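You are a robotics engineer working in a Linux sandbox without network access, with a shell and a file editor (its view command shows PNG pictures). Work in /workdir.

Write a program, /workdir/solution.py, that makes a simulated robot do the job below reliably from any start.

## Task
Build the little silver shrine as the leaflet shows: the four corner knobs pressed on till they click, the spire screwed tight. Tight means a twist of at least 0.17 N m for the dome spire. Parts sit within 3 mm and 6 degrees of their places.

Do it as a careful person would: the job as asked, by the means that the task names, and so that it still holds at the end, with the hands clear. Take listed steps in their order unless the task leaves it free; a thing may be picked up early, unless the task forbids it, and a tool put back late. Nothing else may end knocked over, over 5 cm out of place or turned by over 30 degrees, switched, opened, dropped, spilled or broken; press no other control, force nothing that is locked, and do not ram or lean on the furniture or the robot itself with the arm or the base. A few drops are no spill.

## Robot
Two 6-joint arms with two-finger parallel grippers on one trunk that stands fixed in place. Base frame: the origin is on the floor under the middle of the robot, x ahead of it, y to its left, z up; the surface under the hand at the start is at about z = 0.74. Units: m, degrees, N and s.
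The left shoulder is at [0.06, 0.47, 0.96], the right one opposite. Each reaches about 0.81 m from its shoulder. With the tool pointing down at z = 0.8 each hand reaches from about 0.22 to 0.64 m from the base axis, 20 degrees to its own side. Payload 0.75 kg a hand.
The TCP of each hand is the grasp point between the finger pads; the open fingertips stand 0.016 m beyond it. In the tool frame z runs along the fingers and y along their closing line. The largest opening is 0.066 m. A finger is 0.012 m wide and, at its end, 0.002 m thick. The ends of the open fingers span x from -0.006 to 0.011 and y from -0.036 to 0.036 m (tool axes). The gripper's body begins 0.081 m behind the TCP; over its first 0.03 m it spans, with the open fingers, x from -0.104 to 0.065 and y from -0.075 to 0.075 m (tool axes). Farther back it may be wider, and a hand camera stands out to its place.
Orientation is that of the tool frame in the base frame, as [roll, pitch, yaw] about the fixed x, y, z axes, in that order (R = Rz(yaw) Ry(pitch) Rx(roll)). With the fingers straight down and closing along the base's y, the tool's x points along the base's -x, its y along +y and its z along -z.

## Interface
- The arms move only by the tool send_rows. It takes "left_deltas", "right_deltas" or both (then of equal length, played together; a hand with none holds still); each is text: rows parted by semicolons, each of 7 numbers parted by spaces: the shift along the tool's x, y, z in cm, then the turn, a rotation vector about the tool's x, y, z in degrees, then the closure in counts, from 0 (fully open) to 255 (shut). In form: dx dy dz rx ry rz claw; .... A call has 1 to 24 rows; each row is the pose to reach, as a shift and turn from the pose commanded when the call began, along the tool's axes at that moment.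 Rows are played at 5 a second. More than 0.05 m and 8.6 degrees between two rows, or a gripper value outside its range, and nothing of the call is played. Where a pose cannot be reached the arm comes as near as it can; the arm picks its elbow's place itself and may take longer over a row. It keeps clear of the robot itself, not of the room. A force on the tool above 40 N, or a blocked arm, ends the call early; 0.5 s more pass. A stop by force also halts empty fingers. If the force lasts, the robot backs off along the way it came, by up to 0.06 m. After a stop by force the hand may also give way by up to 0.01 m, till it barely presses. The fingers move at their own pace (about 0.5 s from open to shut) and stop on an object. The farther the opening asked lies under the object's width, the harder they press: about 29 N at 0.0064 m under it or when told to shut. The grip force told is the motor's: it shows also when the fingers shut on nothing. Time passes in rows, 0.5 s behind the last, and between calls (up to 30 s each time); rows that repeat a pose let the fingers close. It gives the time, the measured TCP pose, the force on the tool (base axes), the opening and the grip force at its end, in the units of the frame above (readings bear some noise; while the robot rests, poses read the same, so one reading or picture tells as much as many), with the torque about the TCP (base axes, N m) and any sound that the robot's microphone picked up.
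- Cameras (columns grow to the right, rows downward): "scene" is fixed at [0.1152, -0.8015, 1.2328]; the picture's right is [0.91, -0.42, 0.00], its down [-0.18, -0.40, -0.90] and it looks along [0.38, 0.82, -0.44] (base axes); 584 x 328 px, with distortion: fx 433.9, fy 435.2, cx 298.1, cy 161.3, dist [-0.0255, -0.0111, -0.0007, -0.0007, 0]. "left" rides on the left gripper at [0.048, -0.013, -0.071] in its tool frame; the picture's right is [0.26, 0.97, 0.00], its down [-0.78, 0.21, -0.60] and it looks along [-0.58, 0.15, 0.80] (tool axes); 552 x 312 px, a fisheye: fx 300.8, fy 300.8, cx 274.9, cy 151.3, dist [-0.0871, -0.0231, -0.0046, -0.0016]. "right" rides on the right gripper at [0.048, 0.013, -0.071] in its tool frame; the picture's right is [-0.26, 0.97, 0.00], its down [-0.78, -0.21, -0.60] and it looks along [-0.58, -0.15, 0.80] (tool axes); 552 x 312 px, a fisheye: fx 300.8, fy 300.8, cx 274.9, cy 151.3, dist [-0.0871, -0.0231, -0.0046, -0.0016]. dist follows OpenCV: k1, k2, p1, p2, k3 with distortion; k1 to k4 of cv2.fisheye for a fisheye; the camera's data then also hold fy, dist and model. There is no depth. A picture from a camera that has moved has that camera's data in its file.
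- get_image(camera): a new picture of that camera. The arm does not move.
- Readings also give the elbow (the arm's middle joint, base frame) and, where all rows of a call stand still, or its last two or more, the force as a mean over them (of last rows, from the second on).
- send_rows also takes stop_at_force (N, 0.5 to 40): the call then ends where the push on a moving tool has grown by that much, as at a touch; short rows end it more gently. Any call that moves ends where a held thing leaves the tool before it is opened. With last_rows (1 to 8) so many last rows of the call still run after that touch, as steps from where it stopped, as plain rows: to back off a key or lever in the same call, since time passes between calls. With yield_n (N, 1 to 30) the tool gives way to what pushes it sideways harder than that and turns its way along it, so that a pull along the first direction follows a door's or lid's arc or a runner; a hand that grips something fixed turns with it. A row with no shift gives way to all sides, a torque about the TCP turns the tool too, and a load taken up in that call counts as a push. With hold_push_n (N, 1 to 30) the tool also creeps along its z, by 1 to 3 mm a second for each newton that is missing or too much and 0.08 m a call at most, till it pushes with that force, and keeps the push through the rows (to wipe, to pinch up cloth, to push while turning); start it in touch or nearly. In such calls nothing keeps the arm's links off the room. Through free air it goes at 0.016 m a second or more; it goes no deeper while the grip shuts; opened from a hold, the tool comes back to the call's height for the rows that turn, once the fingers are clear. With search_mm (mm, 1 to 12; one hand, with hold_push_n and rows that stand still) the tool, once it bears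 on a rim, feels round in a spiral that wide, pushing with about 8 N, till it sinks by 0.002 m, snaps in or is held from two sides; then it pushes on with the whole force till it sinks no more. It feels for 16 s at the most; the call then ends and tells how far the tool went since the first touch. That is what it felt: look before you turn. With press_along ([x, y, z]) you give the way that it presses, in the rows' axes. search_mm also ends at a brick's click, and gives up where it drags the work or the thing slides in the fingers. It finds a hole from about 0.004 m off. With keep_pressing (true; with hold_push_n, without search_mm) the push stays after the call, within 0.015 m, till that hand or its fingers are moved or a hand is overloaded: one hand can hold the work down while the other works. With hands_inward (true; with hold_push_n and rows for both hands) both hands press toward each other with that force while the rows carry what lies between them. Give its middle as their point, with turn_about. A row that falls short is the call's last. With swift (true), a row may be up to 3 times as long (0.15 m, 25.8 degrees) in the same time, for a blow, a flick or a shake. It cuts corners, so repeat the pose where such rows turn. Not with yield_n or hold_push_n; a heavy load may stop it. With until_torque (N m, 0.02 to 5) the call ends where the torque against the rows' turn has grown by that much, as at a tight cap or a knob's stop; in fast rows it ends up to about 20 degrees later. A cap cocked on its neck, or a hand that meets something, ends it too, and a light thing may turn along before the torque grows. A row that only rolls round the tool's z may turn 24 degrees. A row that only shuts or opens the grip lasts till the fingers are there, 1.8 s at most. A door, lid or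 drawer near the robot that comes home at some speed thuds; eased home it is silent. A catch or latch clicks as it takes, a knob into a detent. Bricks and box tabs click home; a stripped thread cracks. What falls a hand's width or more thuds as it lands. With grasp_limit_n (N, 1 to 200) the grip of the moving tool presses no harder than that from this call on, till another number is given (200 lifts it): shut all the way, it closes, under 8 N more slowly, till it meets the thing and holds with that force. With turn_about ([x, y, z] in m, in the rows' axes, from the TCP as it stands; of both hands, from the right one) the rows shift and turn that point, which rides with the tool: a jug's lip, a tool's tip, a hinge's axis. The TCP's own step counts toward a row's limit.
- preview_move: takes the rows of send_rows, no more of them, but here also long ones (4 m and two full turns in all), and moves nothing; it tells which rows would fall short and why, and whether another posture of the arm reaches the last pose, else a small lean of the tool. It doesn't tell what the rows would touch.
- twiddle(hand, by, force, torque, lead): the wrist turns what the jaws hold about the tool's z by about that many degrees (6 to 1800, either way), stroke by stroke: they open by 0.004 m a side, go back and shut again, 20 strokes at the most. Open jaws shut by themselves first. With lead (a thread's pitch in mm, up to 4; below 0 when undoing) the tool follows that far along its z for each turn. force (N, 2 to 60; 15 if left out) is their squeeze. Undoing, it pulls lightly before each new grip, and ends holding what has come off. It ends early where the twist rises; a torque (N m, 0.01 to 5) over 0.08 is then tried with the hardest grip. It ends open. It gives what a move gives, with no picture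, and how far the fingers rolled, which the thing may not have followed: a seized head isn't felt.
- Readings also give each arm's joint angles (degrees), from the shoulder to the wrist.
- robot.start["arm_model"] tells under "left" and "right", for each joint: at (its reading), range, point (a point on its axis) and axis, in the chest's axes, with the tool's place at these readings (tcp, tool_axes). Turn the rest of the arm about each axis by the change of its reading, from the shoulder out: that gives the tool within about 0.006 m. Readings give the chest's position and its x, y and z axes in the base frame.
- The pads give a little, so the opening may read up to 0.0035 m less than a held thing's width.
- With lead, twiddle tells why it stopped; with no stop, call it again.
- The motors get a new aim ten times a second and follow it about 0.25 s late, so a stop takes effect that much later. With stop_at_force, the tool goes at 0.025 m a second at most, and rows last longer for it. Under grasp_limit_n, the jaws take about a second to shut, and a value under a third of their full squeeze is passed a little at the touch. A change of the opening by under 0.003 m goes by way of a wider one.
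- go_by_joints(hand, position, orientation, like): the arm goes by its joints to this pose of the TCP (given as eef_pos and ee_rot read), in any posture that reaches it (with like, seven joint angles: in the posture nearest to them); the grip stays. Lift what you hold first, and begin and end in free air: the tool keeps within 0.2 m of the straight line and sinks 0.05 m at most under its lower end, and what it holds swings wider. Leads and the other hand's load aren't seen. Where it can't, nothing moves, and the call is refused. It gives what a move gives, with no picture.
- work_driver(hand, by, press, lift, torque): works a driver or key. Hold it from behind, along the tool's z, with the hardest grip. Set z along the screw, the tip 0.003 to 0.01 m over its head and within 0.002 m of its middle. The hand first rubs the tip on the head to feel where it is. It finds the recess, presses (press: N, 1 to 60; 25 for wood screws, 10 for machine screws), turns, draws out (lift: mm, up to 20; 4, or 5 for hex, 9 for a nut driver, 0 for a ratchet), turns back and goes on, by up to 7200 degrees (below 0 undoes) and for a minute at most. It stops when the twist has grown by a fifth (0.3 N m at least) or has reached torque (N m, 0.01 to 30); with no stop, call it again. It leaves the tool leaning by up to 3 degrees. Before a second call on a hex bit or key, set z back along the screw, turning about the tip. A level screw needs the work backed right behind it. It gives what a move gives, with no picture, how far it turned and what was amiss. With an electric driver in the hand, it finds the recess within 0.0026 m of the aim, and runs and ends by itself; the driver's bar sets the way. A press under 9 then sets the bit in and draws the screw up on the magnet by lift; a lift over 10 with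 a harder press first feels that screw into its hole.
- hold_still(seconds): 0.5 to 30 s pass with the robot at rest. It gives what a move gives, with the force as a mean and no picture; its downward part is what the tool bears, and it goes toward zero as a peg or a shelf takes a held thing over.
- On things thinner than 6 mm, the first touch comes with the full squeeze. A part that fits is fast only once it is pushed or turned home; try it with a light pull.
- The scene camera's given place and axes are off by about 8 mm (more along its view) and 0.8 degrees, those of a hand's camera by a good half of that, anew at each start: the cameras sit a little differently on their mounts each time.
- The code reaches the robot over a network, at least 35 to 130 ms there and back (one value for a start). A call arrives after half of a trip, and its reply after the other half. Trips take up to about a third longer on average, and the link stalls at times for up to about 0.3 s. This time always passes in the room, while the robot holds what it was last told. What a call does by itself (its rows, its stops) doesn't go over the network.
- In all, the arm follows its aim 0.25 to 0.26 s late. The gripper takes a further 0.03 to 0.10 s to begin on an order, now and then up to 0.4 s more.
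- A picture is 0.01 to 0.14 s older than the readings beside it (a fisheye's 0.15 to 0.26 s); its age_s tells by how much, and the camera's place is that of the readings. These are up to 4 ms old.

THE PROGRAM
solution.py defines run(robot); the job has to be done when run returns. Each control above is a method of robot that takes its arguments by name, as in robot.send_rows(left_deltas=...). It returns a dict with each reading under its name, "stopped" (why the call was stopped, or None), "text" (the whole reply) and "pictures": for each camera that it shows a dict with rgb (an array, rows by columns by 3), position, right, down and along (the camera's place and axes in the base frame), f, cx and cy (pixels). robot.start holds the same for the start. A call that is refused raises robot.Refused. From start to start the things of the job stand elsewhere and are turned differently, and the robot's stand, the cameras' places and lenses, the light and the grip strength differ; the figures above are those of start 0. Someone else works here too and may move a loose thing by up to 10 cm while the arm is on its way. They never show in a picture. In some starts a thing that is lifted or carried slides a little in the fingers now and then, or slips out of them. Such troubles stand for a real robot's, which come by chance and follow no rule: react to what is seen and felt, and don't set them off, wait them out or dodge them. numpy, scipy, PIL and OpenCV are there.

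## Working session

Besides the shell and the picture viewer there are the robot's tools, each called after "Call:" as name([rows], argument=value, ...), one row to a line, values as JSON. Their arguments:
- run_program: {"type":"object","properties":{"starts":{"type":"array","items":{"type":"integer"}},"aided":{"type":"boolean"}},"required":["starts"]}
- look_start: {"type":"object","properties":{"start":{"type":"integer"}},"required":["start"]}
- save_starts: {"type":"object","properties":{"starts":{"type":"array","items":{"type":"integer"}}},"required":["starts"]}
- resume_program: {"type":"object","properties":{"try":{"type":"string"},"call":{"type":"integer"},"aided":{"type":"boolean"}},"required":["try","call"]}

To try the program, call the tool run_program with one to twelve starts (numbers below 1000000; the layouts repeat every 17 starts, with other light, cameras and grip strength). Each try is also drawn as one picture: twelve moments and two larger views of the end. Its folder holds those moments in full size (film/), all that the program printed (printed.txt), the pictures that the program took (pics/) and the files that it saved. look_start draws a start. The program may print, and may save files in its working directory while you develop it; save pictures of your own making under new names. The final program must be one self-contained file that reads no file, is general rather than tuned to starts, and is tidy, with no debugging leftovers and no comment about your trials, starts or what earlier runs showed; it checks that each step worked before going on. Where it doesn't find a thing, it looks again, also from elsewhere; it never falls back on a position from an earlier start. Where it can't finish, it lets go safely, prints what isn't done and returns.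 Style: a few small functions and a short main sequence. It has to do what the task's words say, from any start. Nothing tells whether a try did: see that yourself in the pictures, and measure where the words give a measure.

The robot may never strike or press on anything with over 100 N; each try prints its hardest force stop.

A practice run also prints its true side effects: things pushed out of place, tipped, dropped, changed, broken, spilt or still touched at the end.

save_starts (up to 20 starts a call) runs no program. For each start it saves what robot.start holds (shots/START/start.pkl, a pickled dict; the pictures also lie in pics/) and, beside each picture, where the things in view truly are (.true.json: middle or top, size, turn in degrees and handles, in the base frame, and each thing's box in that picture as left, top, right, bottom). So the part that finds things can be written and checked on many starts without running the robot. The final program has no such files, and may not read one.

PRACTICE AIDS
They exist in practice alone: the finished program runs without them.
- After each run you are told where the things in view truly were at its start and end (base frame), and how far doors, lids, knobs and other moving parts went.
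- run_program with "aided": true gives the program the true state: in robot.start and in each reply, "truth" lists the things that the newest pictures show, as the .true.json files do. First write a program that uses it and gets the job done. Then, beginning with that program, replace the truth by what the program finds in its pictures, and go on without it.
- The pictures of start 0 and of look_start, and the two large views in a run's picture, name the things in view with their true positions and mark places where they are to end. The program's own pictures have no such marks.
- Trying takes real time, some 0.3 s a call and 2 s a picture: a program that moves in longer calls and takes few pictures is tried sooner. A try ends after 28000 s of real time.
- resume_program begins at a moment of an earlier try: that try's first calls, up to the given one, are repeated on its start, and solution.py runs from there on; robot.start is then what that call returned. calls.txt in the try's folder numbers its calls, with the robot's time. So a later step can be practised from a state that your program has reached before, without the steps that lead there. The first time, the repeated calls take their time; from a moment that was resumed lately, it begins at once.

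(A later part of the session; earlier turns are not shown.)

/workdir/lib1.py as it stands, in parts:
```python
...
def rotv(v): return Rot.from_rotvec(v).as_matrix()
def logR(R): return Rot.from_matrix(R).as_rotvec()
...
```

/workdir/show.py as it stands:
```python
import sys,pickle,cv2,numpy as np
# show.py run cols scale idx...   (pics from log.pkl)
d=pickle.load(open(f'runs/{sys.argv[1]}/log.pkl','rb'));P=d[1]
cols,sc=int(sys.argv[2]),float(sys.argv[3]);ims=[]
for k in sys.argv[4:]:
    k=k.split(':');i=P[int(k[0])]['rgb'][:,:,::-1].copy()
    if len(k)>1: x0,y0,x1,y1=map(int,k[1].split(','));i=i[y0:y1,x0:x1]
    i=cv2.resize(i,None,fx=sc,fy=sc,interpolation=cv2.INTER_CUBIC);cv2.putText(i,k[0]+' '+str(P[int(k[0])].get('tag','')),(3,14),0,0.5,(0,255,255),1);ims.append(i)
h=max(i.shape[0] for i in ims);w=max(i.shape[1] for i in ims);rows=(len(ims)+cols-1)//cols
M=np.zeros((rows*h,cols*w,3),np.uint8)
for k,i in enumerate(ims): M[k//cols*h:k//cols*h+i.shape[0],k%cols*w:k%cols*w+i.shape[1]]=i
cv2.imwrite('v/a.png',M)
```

```bash
cd /workdir
cat > cam0.py <<'E'
import numpy as np,cv2,pickle
from lib1 import *
def camR(p): return Rot.from_matrix(np.array([p['right'],p['down'],p['along']]).T).as_matrix()
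def proj_c(p,X):
    X=np.asarray(X,float);r=np.hypot(X[...,0],X[...,1])+1e-12;th=np.arctan2(r,X[...,2]);k=p['dist'];t2=th*th
    d=th*(1+t2*(k[0]+t2*(k[1]+t2*(k[2]+t2*k[3]))))/r
    return np.stack([p['f']*X[...,0]*d+p['cx'],p['fy']*X[...,1]*d+p['cy']],-1)
def proj(p,X,R=None,t=None):
    R=camR(p) if R is None else R;t=p['position'] if t is None else t
    return proj_c(p,(X-t)@R)
def ortho(p,c,z,half,res,R=None,t=None):
    n=int(2*half/res);a=(np.arange(n)-n/2+.5)*res
    X=np.stack([c[0]-a[:,None]+0*a[None],c[1]-a[None]+0*a[:,None],np.full((n,n),z)],-1)
    uv=proj(p,X,R,t).astype(np.float32)
    return cv2.remap(p['rgb'],uv[...,0],uv[...,1],cv2.INTER_CUBIC)
E
python3 -c "
from cam0 import *
L,P=pickle.load(open('runs/005_start20/log.pkl','rb'))
ims=[ortho(P[k],[0.445,-0.15],0.782,0.1,0.00033) for k in (0,1,2,4,6,8)]
cv2.imwrite('v/a.png',np.vstack([np.hstack(ims[:3]),np.hstack(ims[3:])])[:,:,::-1])
for k in range(10):
    p=P[k];t,R=p['tcp'];print(R.T@(p['position']-t),(R.T@camR(p)).ravel(),p['f'],p['cx'],p['cy'],p['dist'])
"
```

```text
[ 0.048  0.013 -0.071] [-0.257 -0.775 -0.577  0.967 -0.206 -0.153 -0.    -0.597  0.802] 300.8 274.9 151.3 [-0.087 -0.023 -0.005 -0.002]
[ 0.048  0.013 -0.071] [-0.258 -0.775 -0.576  0.966 -0.207 -0.154  0.    -0.597  0.802] 300.8 274.9 151.3 [-0.087 -0.023 -0.005 -0.002]
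[ 0.048  0.014 -0.071] [-0.256 -0.776 -0.577  0.967 -0.205 -0.154  0.001 -0.597  0.802] 300.8 274.9 151.3 [-0.087 -0.023 -0.005 -0.002]
[ 0.048  0.014 -0.071] [-0.257 -0.776 -0.576  0.967 -0.205 -0.154  0.001 -0.596  0.803] 300.8 274.9 151.3 [-0.087 -0.023 -0.005 -0.002]
[ 0.047  0.013 -0.071] [-0.256 -0.776 -0.576  0.967 -0.205 -0.153  0.001 -0.596  0.803] 300.8 274.9 151.3 [-0.087 -0.023 -0.005 -0.002]
[ 0.047  0.013 -0.071] [-0.257 -0.776 -0.577  0.966 -0.206 -0.154  0.001 -0.597  0.802] 300.8 274.9 151.3 [-0.087 -0.023 -0.005 -0.002]
[ 0.049  0.013 -0.071] [-0.256 -0.776 -0.577  0.967 -0.206 -0.152 -0.001 -0.597  0.803] 300.8 274.9 151.3 [-0.087 -0.023 -0.005 -0.002]
[ 0.049  0.012 -0.071] [-0.257 -0.775 -0.577  0.967 -0.206 -0.153 -0.001 -0.597  0.802] 300.8 274.9 151.3 [-0.087 -0.023 -0.005 -0.002]
[ 0.049  0.012 -0.071] [-0.256 -0.775 -0.577  0.967 -0.205 -0.153 -0.    -0.597  0.802] 300.8 274.9 151.3 [-0.087 -0.023 -0.005 -0.002]
[ 0.049  0.012 -0.071] [-0.256 -0.775 -0.577  0.967 -0.206 -0.152 -0.001 -0.597  0.802] 300.8 274.9 151.3 [-0.087 -0.023 -0.005 -0.002]
```

View /workdir/v/a.png

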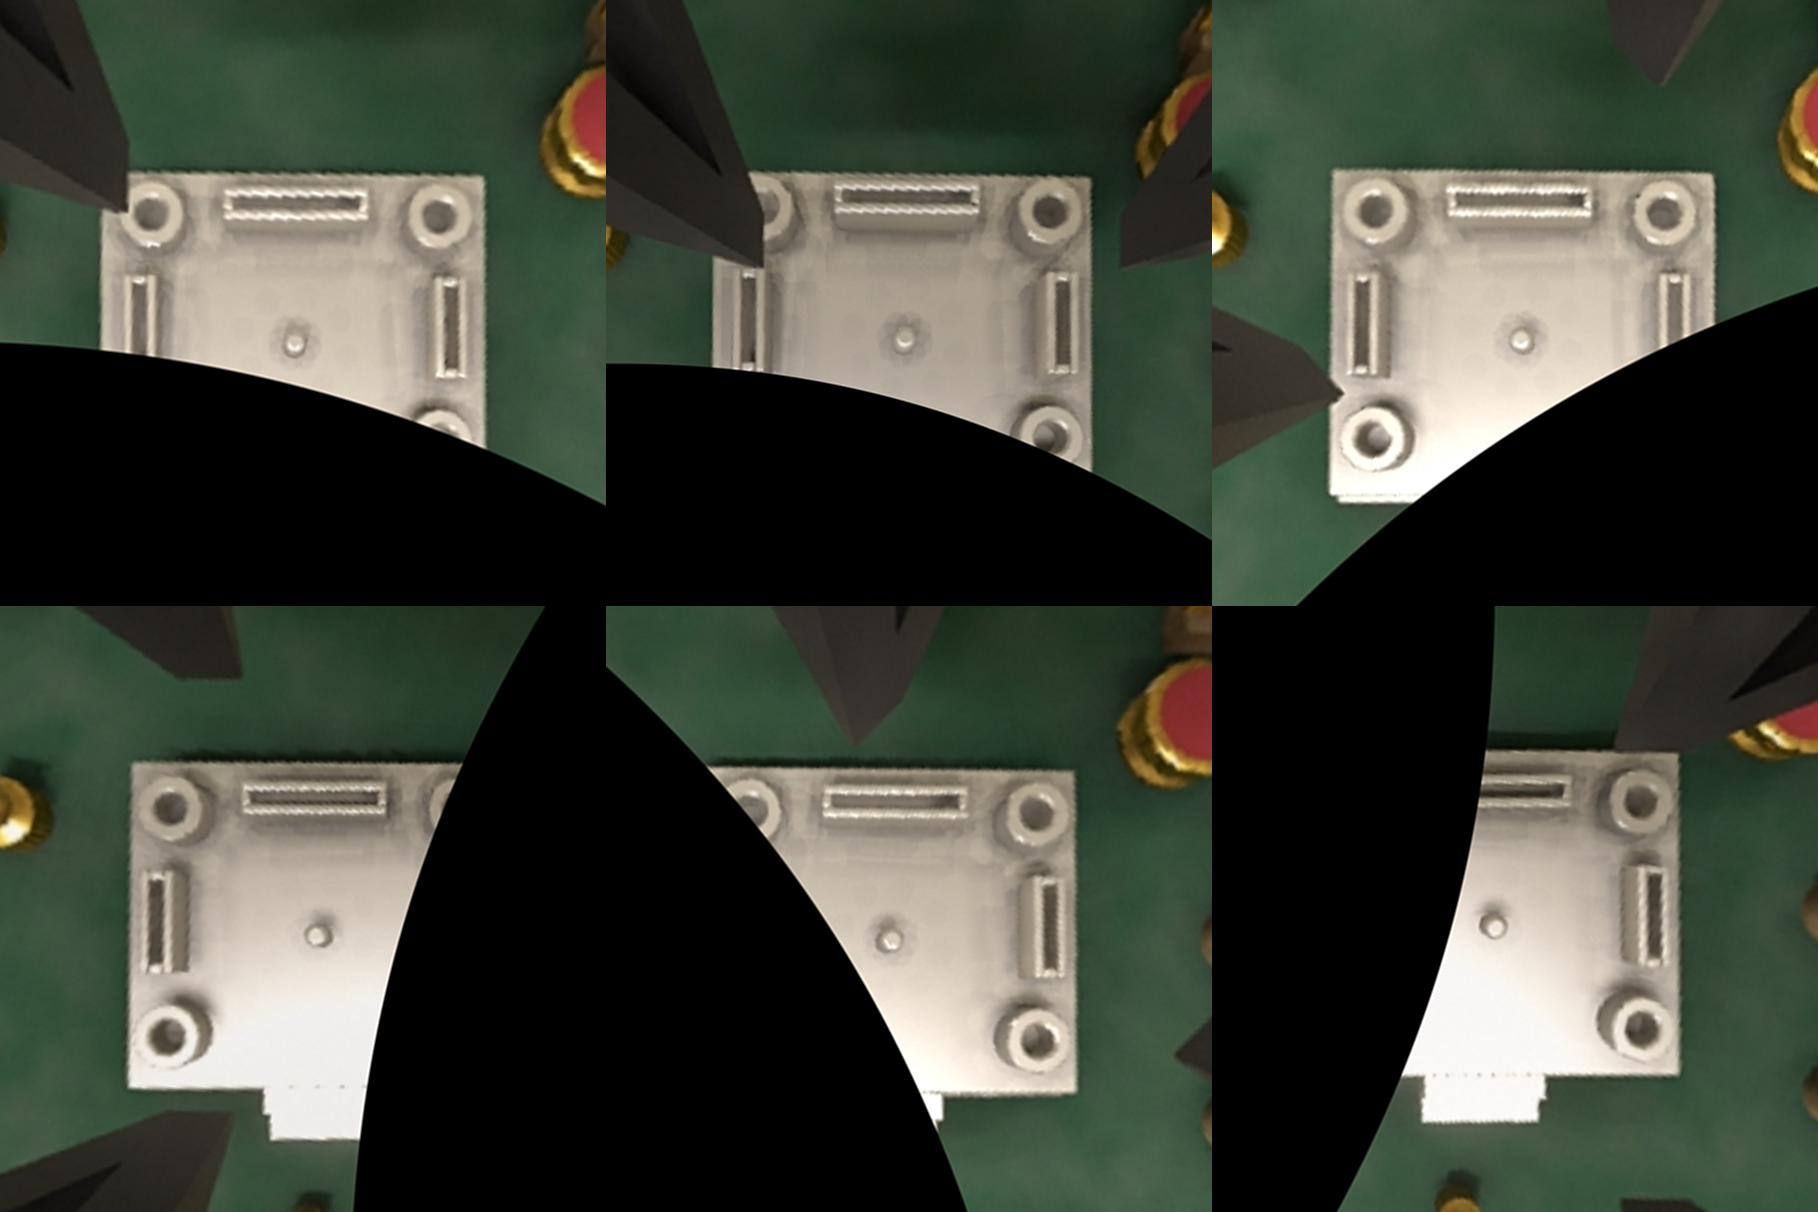

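```bash
cd /workdir; python3 show.py 005_start20 2 3 1:130,0,430,170 9:130,0,430,170; cp v/a.png v/b.png; python3 show.py 005_start3 2 4 13:140,0,420,190 18:60,80,340,270 40:20,0,300,190 19:230,0,510,220; python3 -c "
import cv2,numpy as np
a=cv2.imread('v/a.png');cv2.imwrite('v/a.png',cv2.resize(a,None,fx=.8,fy=.8,interpolation=cv2.INTER_AREA))"
```

```text
(no output)
```

View /workdir/v/b.png

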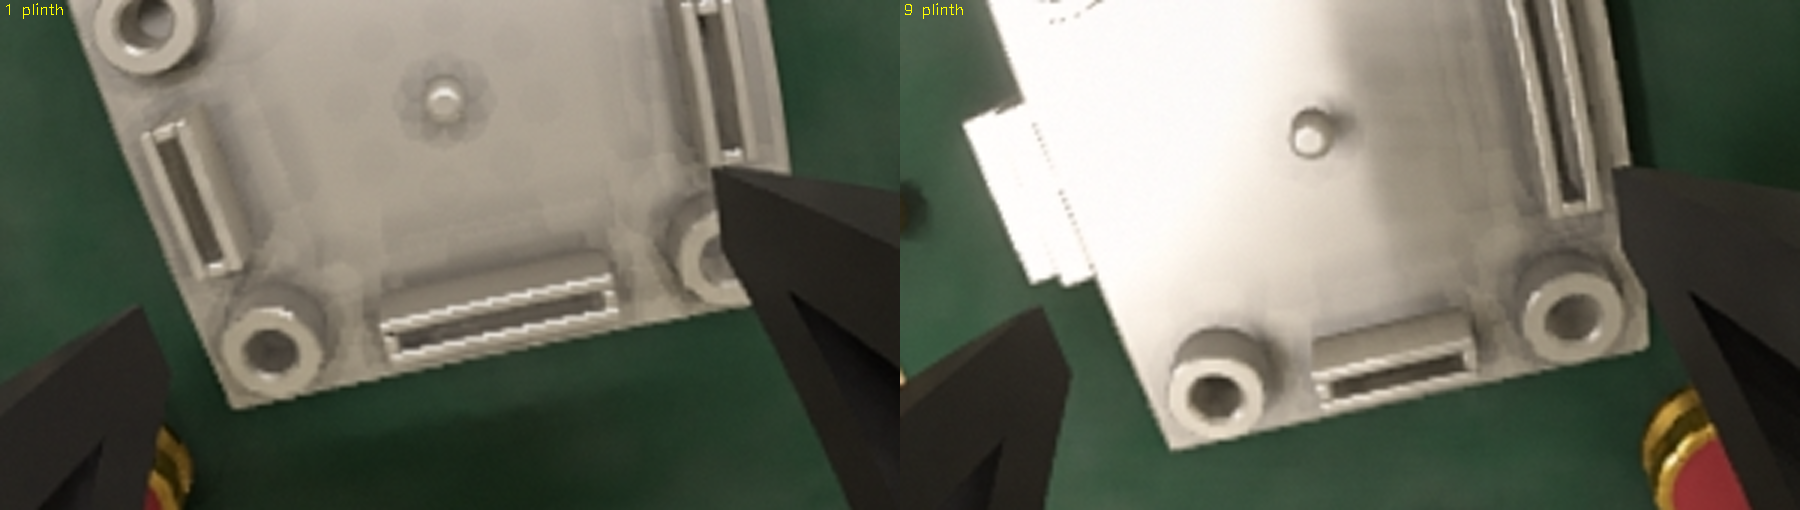

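View /workdir/v/a.png

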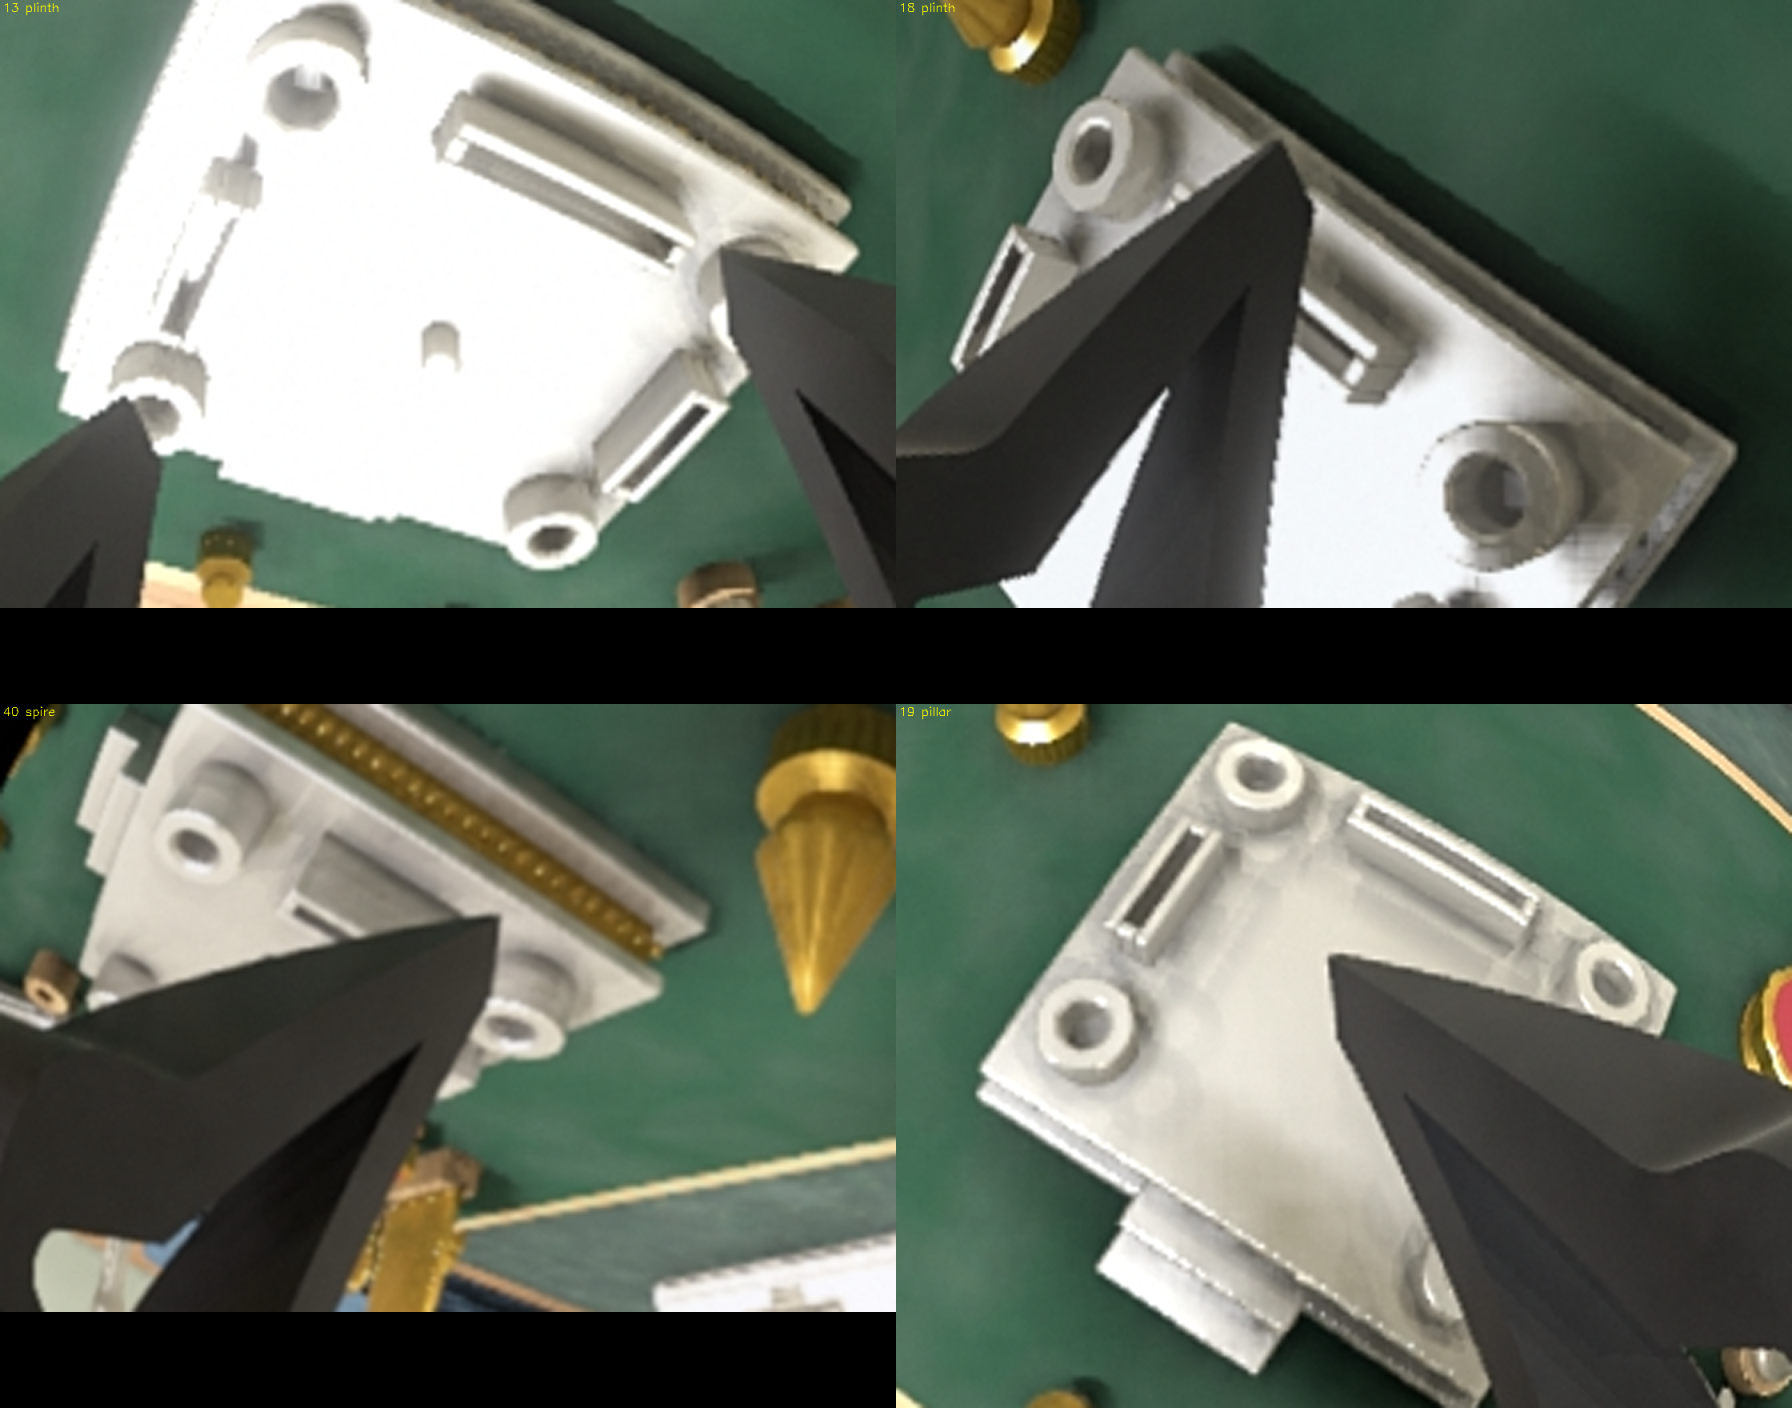

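```bash
cd /workdir; cat > fit0.py <<'E'
from cam0 import *
from scipy.spatial import ConvexHull
def ring(r,z,x=0,y=0,n=24):
    a=np.arange(n)*2*np.pi/n
    return np.c_[x+r*np.cos(a),y+r*np.sin(a),np.full(n,z)]
def rect(a,b,z,x=0,y=0):
    return np.array([[x-a,y-b,z],[x+a,y-b,z],[x+a,y+b,z],[x-a,y+b,z]],float)
def box(a,b,z0,z1,x=0,y=0): return np.vstack([rect(a,b,z0,x,y),rect(a,b,z1,x,y)])
def lathe(prof,x=0,y=0,n=24): return np.vstack([ring(max(r,.01),z,x,y,n) for r,z in prof])
class Shape:
    def __init__(s,solids,marks=(),step=2.0):
        E=[];s.planes=[];s.verts=[]
        for k,pts in enumerate(solids):
            h=ConvexHull(pts);eq=h.equations
            s.planes.append(np.unique(eq.round(5),axis=0)*[1,1,1,1e-3]);s.verts.append(pts[h.vertices]*1e-3)
            for i,tri in enumerate(h.simplices):
                for c,j in enumerate(h.neighbors[i]):
                    if j>i and eq[i,:3]@eq[j,:3]<0.99999:
                        a,b=np.delete(tri,c);E.append((pts[a],pts[b],eq[i,:3],eq[j,:3],eq[i,:3]@eq[j,:3]<0.85,k))
        for k,loop in enumerate(marks):
            for a,b in zip(loop,np.roll(loop,1,0)): E.append((a,b,[0,0,1],[0,0,1],True,len(solids)+k))
        P=[];T=[];N1=[];N2=[];C=[];K=[];W=[]
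        for a,b,n1,n2,c,k in E:
            L=np.linalg.norm(b-a)
            if L<0.05:continue
            n=max(1,int(round(L/step)))
            for t in (np.arange(n)+.5)/n:
                P.append(a+t*(b-a));T.append((b-a)/L);N1.append(n1);N2.append(n2);C.append(c);K.append(k);W.append(L/n/step)
        s.P=np.array(P)*1e-3;s.T,s.N1,s.N2,s.C,s.K,s.W=map(np.array,(T,N1,N2,C,K,W))
    def hides(s,eye,P):
        hid=np.zeros(len(P),bool);D=eye-P
        for pl in s.planes:
            d0=P@pl[:,:3].T+pl[:,3]+1e-4;dd=D@pl[:,:3].T
            with np.errstate(all='ignore'): t=-d0/dd
            lo=np.where(dd<0,t,0).max(1);hi=np.where(dd>0,t,1).min(1)
            hid|=np.maximum(lo,0)<hi
        return hid
    def seen(s,eye):
        D=eye-s.P;f1=(D*s.N1).sum(1)>0;f2=(D*s.N2).sum(1)>0
        i=np.nonzero((f1!=f2)|(s.C&f1))[0]
        return i[~s.hides(eye,s.P[i])]
def profiles(img,uv,n,reach,h=0.5):
    o=np.arange(-reach-1,reach+1.01,h);t=np.c_[-n[:,1],n[:,0]];acc=0
    for a in(-1,0,1):
        g=(uv[:,None]+o[None,:,None]*n[:,None]+a*t[:,None]).astype(np.float32)
        acc=acc+cv2.remap(img,g[...,0],g[...,1],cv2.INTER_CUBIC,borderMode=cv2.BORDER_REPLICATE)/3
    k=int(1/h);g=np.linalg.norm(acc[:,k+1:-k+1 or None]-acc[:,k-1:-k-1],axis=2)
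    return o[k:-k],g,acc[:,k:-k]
def match(img,uv,n,sig):
    o,g,c=profiles(img,uv,n,np.ceil(2.5*sig))
    pk=(g[:,1:-1]>=g[:,:-2])&(g[:,1:-1]>g[:,2:])
    sc=pk*np.sqrt(g[:,1:-1])*np.exp(-.5*(o[1:-1]/sig)**2)
    j=sc.argmax(1)+1;i=np.arange(len(j));a,b,c=g[i,j-1],g[i,j],g[i,j+1]
    d=o[j]+.5*.5*(a-c)/np.minimum(a-2*b+c,-1e-6)
    return d,(sc.max(1)>0)*b*b/(b*b+12**2)
def fingermask(p):
    im=p['rgb'].astype(float);mx=im.max(2);mn=im.min(2)
    m=((mx<85)&(im[...,1]-im[...,0]<6)).astype(np.uint8)
    m=cv2.morphologyEx(m,cv2.MORPH_OPEN,np.ones((7,7)))
    return cv2.dilate(m,np.ones((9,9)))>0
def contour(p,sh,R,t,mask=None):
    "R,t: part in camera"
    i=sh.seen(-R.T@t);X=sh.P[i]@R.T+t;uv=proj_c(p,X);d=proj_c(p,X+1e-4*sh.T[i]@R.T)-uv
    n=np.c_[d[:,1],-d[:,0]];n/=np.linalg.norm(n,axis=1)[:,None]+1e-12
    H,W=p['rgb'].shape[:2];ok=(uv[:,0]>3)&(uv[:,0]<W-4)&(uv[:,1]>3)&(uv[:,1]<H-4)
    if mask is not None: ok[ok]=~mask[uv[ok,1].round().astype(int),uv[ok,0].round().astype(int)]
    return i[ok],uv[ok],n[ok]
def fit(p,sh,R,t,sigs=(8,8,5,5,3,3,2,2,1.2,1.2,1.2),prior=(.02,.1),mask=None):
    img=p['rgb'].astype(np.float32);R0,t0=R,t;L=np.diag([prior[0]**-2]*3+[prior[1]**-2]*3)
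    for sg in sigs:
        i,uv,n=contour(p,sh,R,t,mask)
        if len(i)<10:return R,t,0,0
        d,w=match(img,uv,n,sg);w=w*sh.W[i];X=sh.P[i]@R.T
        J=np.stack([((proj_c(p,X+t+1e-5*(e[:3]+np.cross(e[3:],X)))-uv)*n).sum(1)/1e-5 for e in np.eye(6)],1)
        x=np.zeros(6);x0=np.r_[t0-t,logR(R0@R.T)]
        for _ in range(5):
            r=d-J@x;ww=w/(1+(r/(.5*sg))**2)**2
            x=np.linalg.solve(J.T@(J*ww[:,None])+L*sg**2,J.T@(ww*d)+L@x0*sg**2)
        t=t+x[:3];R=rotv(x[3:])@R
    return R,t,(w*(abs(r)<.7)).sum()/sh.W[i].sum(),len(i)
def draw(p,items,sc=3,mask=None,pad=15):
    U=[contour(p,sh,R,t,mask)[1] for sh,R,t in items];A=np.vstack(U)
    x0,y0=np.maximum(A.min(0)-pad,0).astype(int);x1,y1=(A.max(0)+pad).astype(int)
    im=cv2.resize(p['rgb'][y0:y1,x0:x1,::-1],None,fx=sc,fy=sc,interpolation=cv2.INTER_CUBIC)
    for u in A: cv2.circle(im,tuple(((u-[x0,y0]+.5)*sc*4-2).astype(int)),3,(255,0,255),-1,cv2.LINE_AA,2)
    return im
def sheet(ims,cols,f='v/a.png'):
    h=max(i.shape[0] for i in ims);w=max(i.shape[1] for i in ims);rows=(len(ims)+cols-1)//cols
    M=np.zeros((rows*h,cols*w,3),np.uint8)
    for k,i in enumerate(ims): M[k//cols*h:k//cols*h+i.shape[0],k%cols*w:k%cols*w+i.shape[1]]=i
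    cv2.imwrite(f,M)
def incam(p,Rw,tw): C=camR(p);return C.T@Rw,C.T@(tw-p['position'])
def rz(d): return rotv(np.array([0,0,np.radians(d)]))
def bundle(make,D,views,free,iters=6,sig=1.5,fixpose=False):
    "views: list of [p,R,t,mask]"
    for it in range(iters):
        sh=make(D)
        if not fixpose:
            for v in views: v[1],v[2],q,n=fit(v[0],sh,v[1],v[2],(sig,1.2),mask=v[3])
        dP=[]
        from scipy.spatial import cKDTree
        for k in free:
            s2=make({**D,k:D[k]+.02});j=cKDTree(np.c_[s2.P,s2.K]).query(np.c_[sh.P,sh.K])[1];d=s2.P[j]-sh.P
            d-=(d*sh.T).sum(1)[:,None]*sh.T;d[np.linalg.norm(d,axis=1)>6e-5]=0;dP.append(d/.02)
        H=np.eye(len(free))*.3;b=np.zeros(len(free))
        for p,R,t,mask in views:
            i,uv,n=contour(p,sh,R,t,mask);d,w=match(p['rgb'].astype(np.float32),uv,n,sig);w=w*sh.W[i]/(1+(d/sig)**2)**2;X=sh.P[i]@R.T
            J=np.stack([((proj_c(p,X+t+1e-5*(e[:3]+np.cross(e[3:],X)))-uv)*n).sum(1)/1e-5 for e in np.eye(6)],1)
            G=np.stack([((proj_c(p,X+t+.01*q[i]@R.T)-uv)*n).sum(1)/.01 for q in dP],1)
            if not fixpose:
                S=np.linalg.solve(J.T@(J*w[:,None])+np.eye(6)*1,(J*w[:,None]).T);G=G-J@(S@G);d=d-J@(S@d)
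            H+=G.T@(G*w[:,None]);b+=G.T@(w*d)
        x=np.linalg.solve(H,b)
        for k,v in zip(free,x):D[k]+=float(np.clip(v,-1,1))
    print({k:round(D[k],2) for k in free});return D
E
cat > m_plinth.py <<'E'
from fit0 import *
D=dict(a0=70,b0=60,z0=8,a1=62,b1=52,z1=21,a2=65,b2=55,z2=28,sx=48,sy=38,sr=10,si=5,zt=38,bx=24,by=41,bw=5,biw=2.5,bix=21.5,rx=53,rl=17.5,ril=15,ry=0,py=-4,pr=3,pz=36,stx=22,sty=78,stz=9,sty2=68,stz2=18,zs=38)
def plinth(D):
    globals().update(D)
    S=[box(a0,b0,0,z0),box(a1,b1,z0,z1),box(a2,b2,z1,z2),box(stx,(sty-50)/2,0,stz,0,-(sty+50)/2),box(stx,(sty2-50)/2,stz,stz2,0,-(sty2+50)/2),lathe([(pr,z2),(pr,pz)],0,py,16),box(bx,bw,z2,zs,0,by)]
    M=[rect(bix,biw,zs,0,by)]
    for x in(-1,1):
        S.append(box(bw,rl,z2,zs,x*rx,ry));M.append(rect(biw,ril,zs,x*rx,ry))
        for y in(-1,1): S.append(lathe([(sr,z2),(sr,zt)],x*sx,y*sy));M.append(ring(si,zt,x*sx,y*sy,16))
    return Shape(S,M)
def coarse(p,sh,R,t,mask,reach=25):
    i,uv,n=contour(p,sh,R,t,mask);g=cv2.GaussianBlur(p['rgb'].astype(np.float32).mean(2),(0,0),1.5)
    gx,gy=cv2.Sobel(g,-1,1,0),cv2.Sobel(g,-1,0,1);best=(-1,)
    for dx in range(-reach,reach+1,2):
        for dy in range(-reach,reach+1,2):
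            u=np.clip((uv+[dx,dy]).round().astype(int),0,[551,311]);s=np.sqrt(abs(gx[u[:,1],u[:,0]]*n[:,0]+gy[u[:,1],u[:,0]]*n[:,1])).sum()
            if s>best[0]:best=(s,dx,dy)
    Q=rotv(np.array([-best[2],best[1],0])/300.);return Q@R,Q@t
if __name__=='__main__':
    sh=plinth(D);V=[]
    for run,ks in(('3',list(range(23))+[40]),('20',range(11)),('54',range(11))):
        L,P=pickle.load(open(f'runs/005_start{run}/log.pkl','rb'))
        for k in ks:
            p=P[k];m=fingermask(p);R,t=incam(p,rz(-90),np.array([.445,-.15,.752]));R,t=coarse(p,sh,R,t,m)
            R,t,q,n=fit(p,sh,R,t,mask=m);print(run,k,round(q,2),n,end=' | ')
            if q>.3 and n>150:V.append([p,R,t,m])
    print(len(V))
    free=[k for k in D if k not in('a0','zt')]
    D=bundle(plinth,D,V,free,8,2.5);D=bundle(plinth,D,V,free,6,1.2);sh=plinth(D)
    pickle.dump((D,V),open('plinthV.pkl','wb'))
    sheet([draw(v[0],[(sh,v[1],v[2])],2.5,v[3]) for v in [V[i] for i in(1,9,13,14,17,19)]],3)
E
time python3 m_plinth.py
```

```text
3 0 0.63 697 | 3 1 0.49 686 | 3 2 0.57 780 | 3 3 0.55 721 | 3 4 0.54 668 | 3 5 0.54 602 | 3 6 0.57 659 | 3 7 0.53 705 | 3 8 0.44 621 | 3 9 0.51 611 | 3 10 0.41 633 | 3 11 0.33 698 | 3 12 0.44 940 | 3 13 0.45 1106 | 3 14 0.52 909 | 3 15 0.57 920 | 3 16 0.52 626 | 3 17 0.47 392 | 3 18 0.55 740 | 3 19 0.57 916 | 3 20 0.65 826 | 3 21 0.54 618 | 3 22 0.51 471 | 3 40 0.47 624 | 20 0 0.61 628 | 20 1 0.48 595 | 20 2 0.59 718 | 20 3 0.52 642 | 20 4 0.6 626 | 20 5 0.59 568 | 20 6 0.58 609 | 20 7 0.54 637 | 20 8 0.53 549 | 20 9 0.55 555 | 20 10 0.51 574 | 54 0 0.59 686 | 54 1 0.43 651 | 54 2 0.56 771 | 54 3 0.53 702 | 54 4 0.52 662 | 54 5 0.51 580 | 54 6 0.53 654 | 54 7 0.4 661 | 54 8 0.5 583 | 54 9 0.51 594 | 54 10 0.43 622 | 46
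{'b0': 60.57, 'z0': 8.54, 'a1': 60.85, 'b1': 50.77, 'z1': 22.57, 'a2': 66.51, 'b2': 56.5, 'z2': 25.85, 'sx': 47.5, 'sy': 37.42, 'sr': 10.34, 'si': 5.71, 'bx': 23.2, 'by': 41.25, 'bw': 4.85, 'biw': 2.4, 'bix': 21.25, 'rx': 51.97, 'rl': 16.35, 'ril': 14.08, 'ry': 0.16, 'py': -4.51, 'pr': 2.88, 'pz': 35.09, 'stx': 21.81, 'sty': 78.86, 'stz': 9.94, 'sty2': 67.61, 'stz2': 18.64, 'zs': 37.9}
{'b0': 60.7, 'z0': 8.83, 'a1': 60.98, 'b1': 50.85, 'z1': 22.64, 'a2': 66.54, 'b2': 56.45, 'z2': 26.1, 'sx': 47.48, 'sy': 37.47, 'sr': 10.39, 'si': 5.67, 'bx': 23.43, 'by': 40.71, 'bw': 5.06, 'biw': 2.38, 'bix': 21.01, 'rx': 50.84, 'rl': 16.39, 'ril': 13.83, 'ry': 0.06, 'py': -4.67, 'pr': 2.91, 'pz': 35.68, 'stx': 21.97, 'sty': 78.95, 'stz': 9.81, 'sty2': 67.62, 'stz2': 17.99, 'zs': 39.72}
real	1m13.177s
user	1m11.617s
sys	0m0.251s
```

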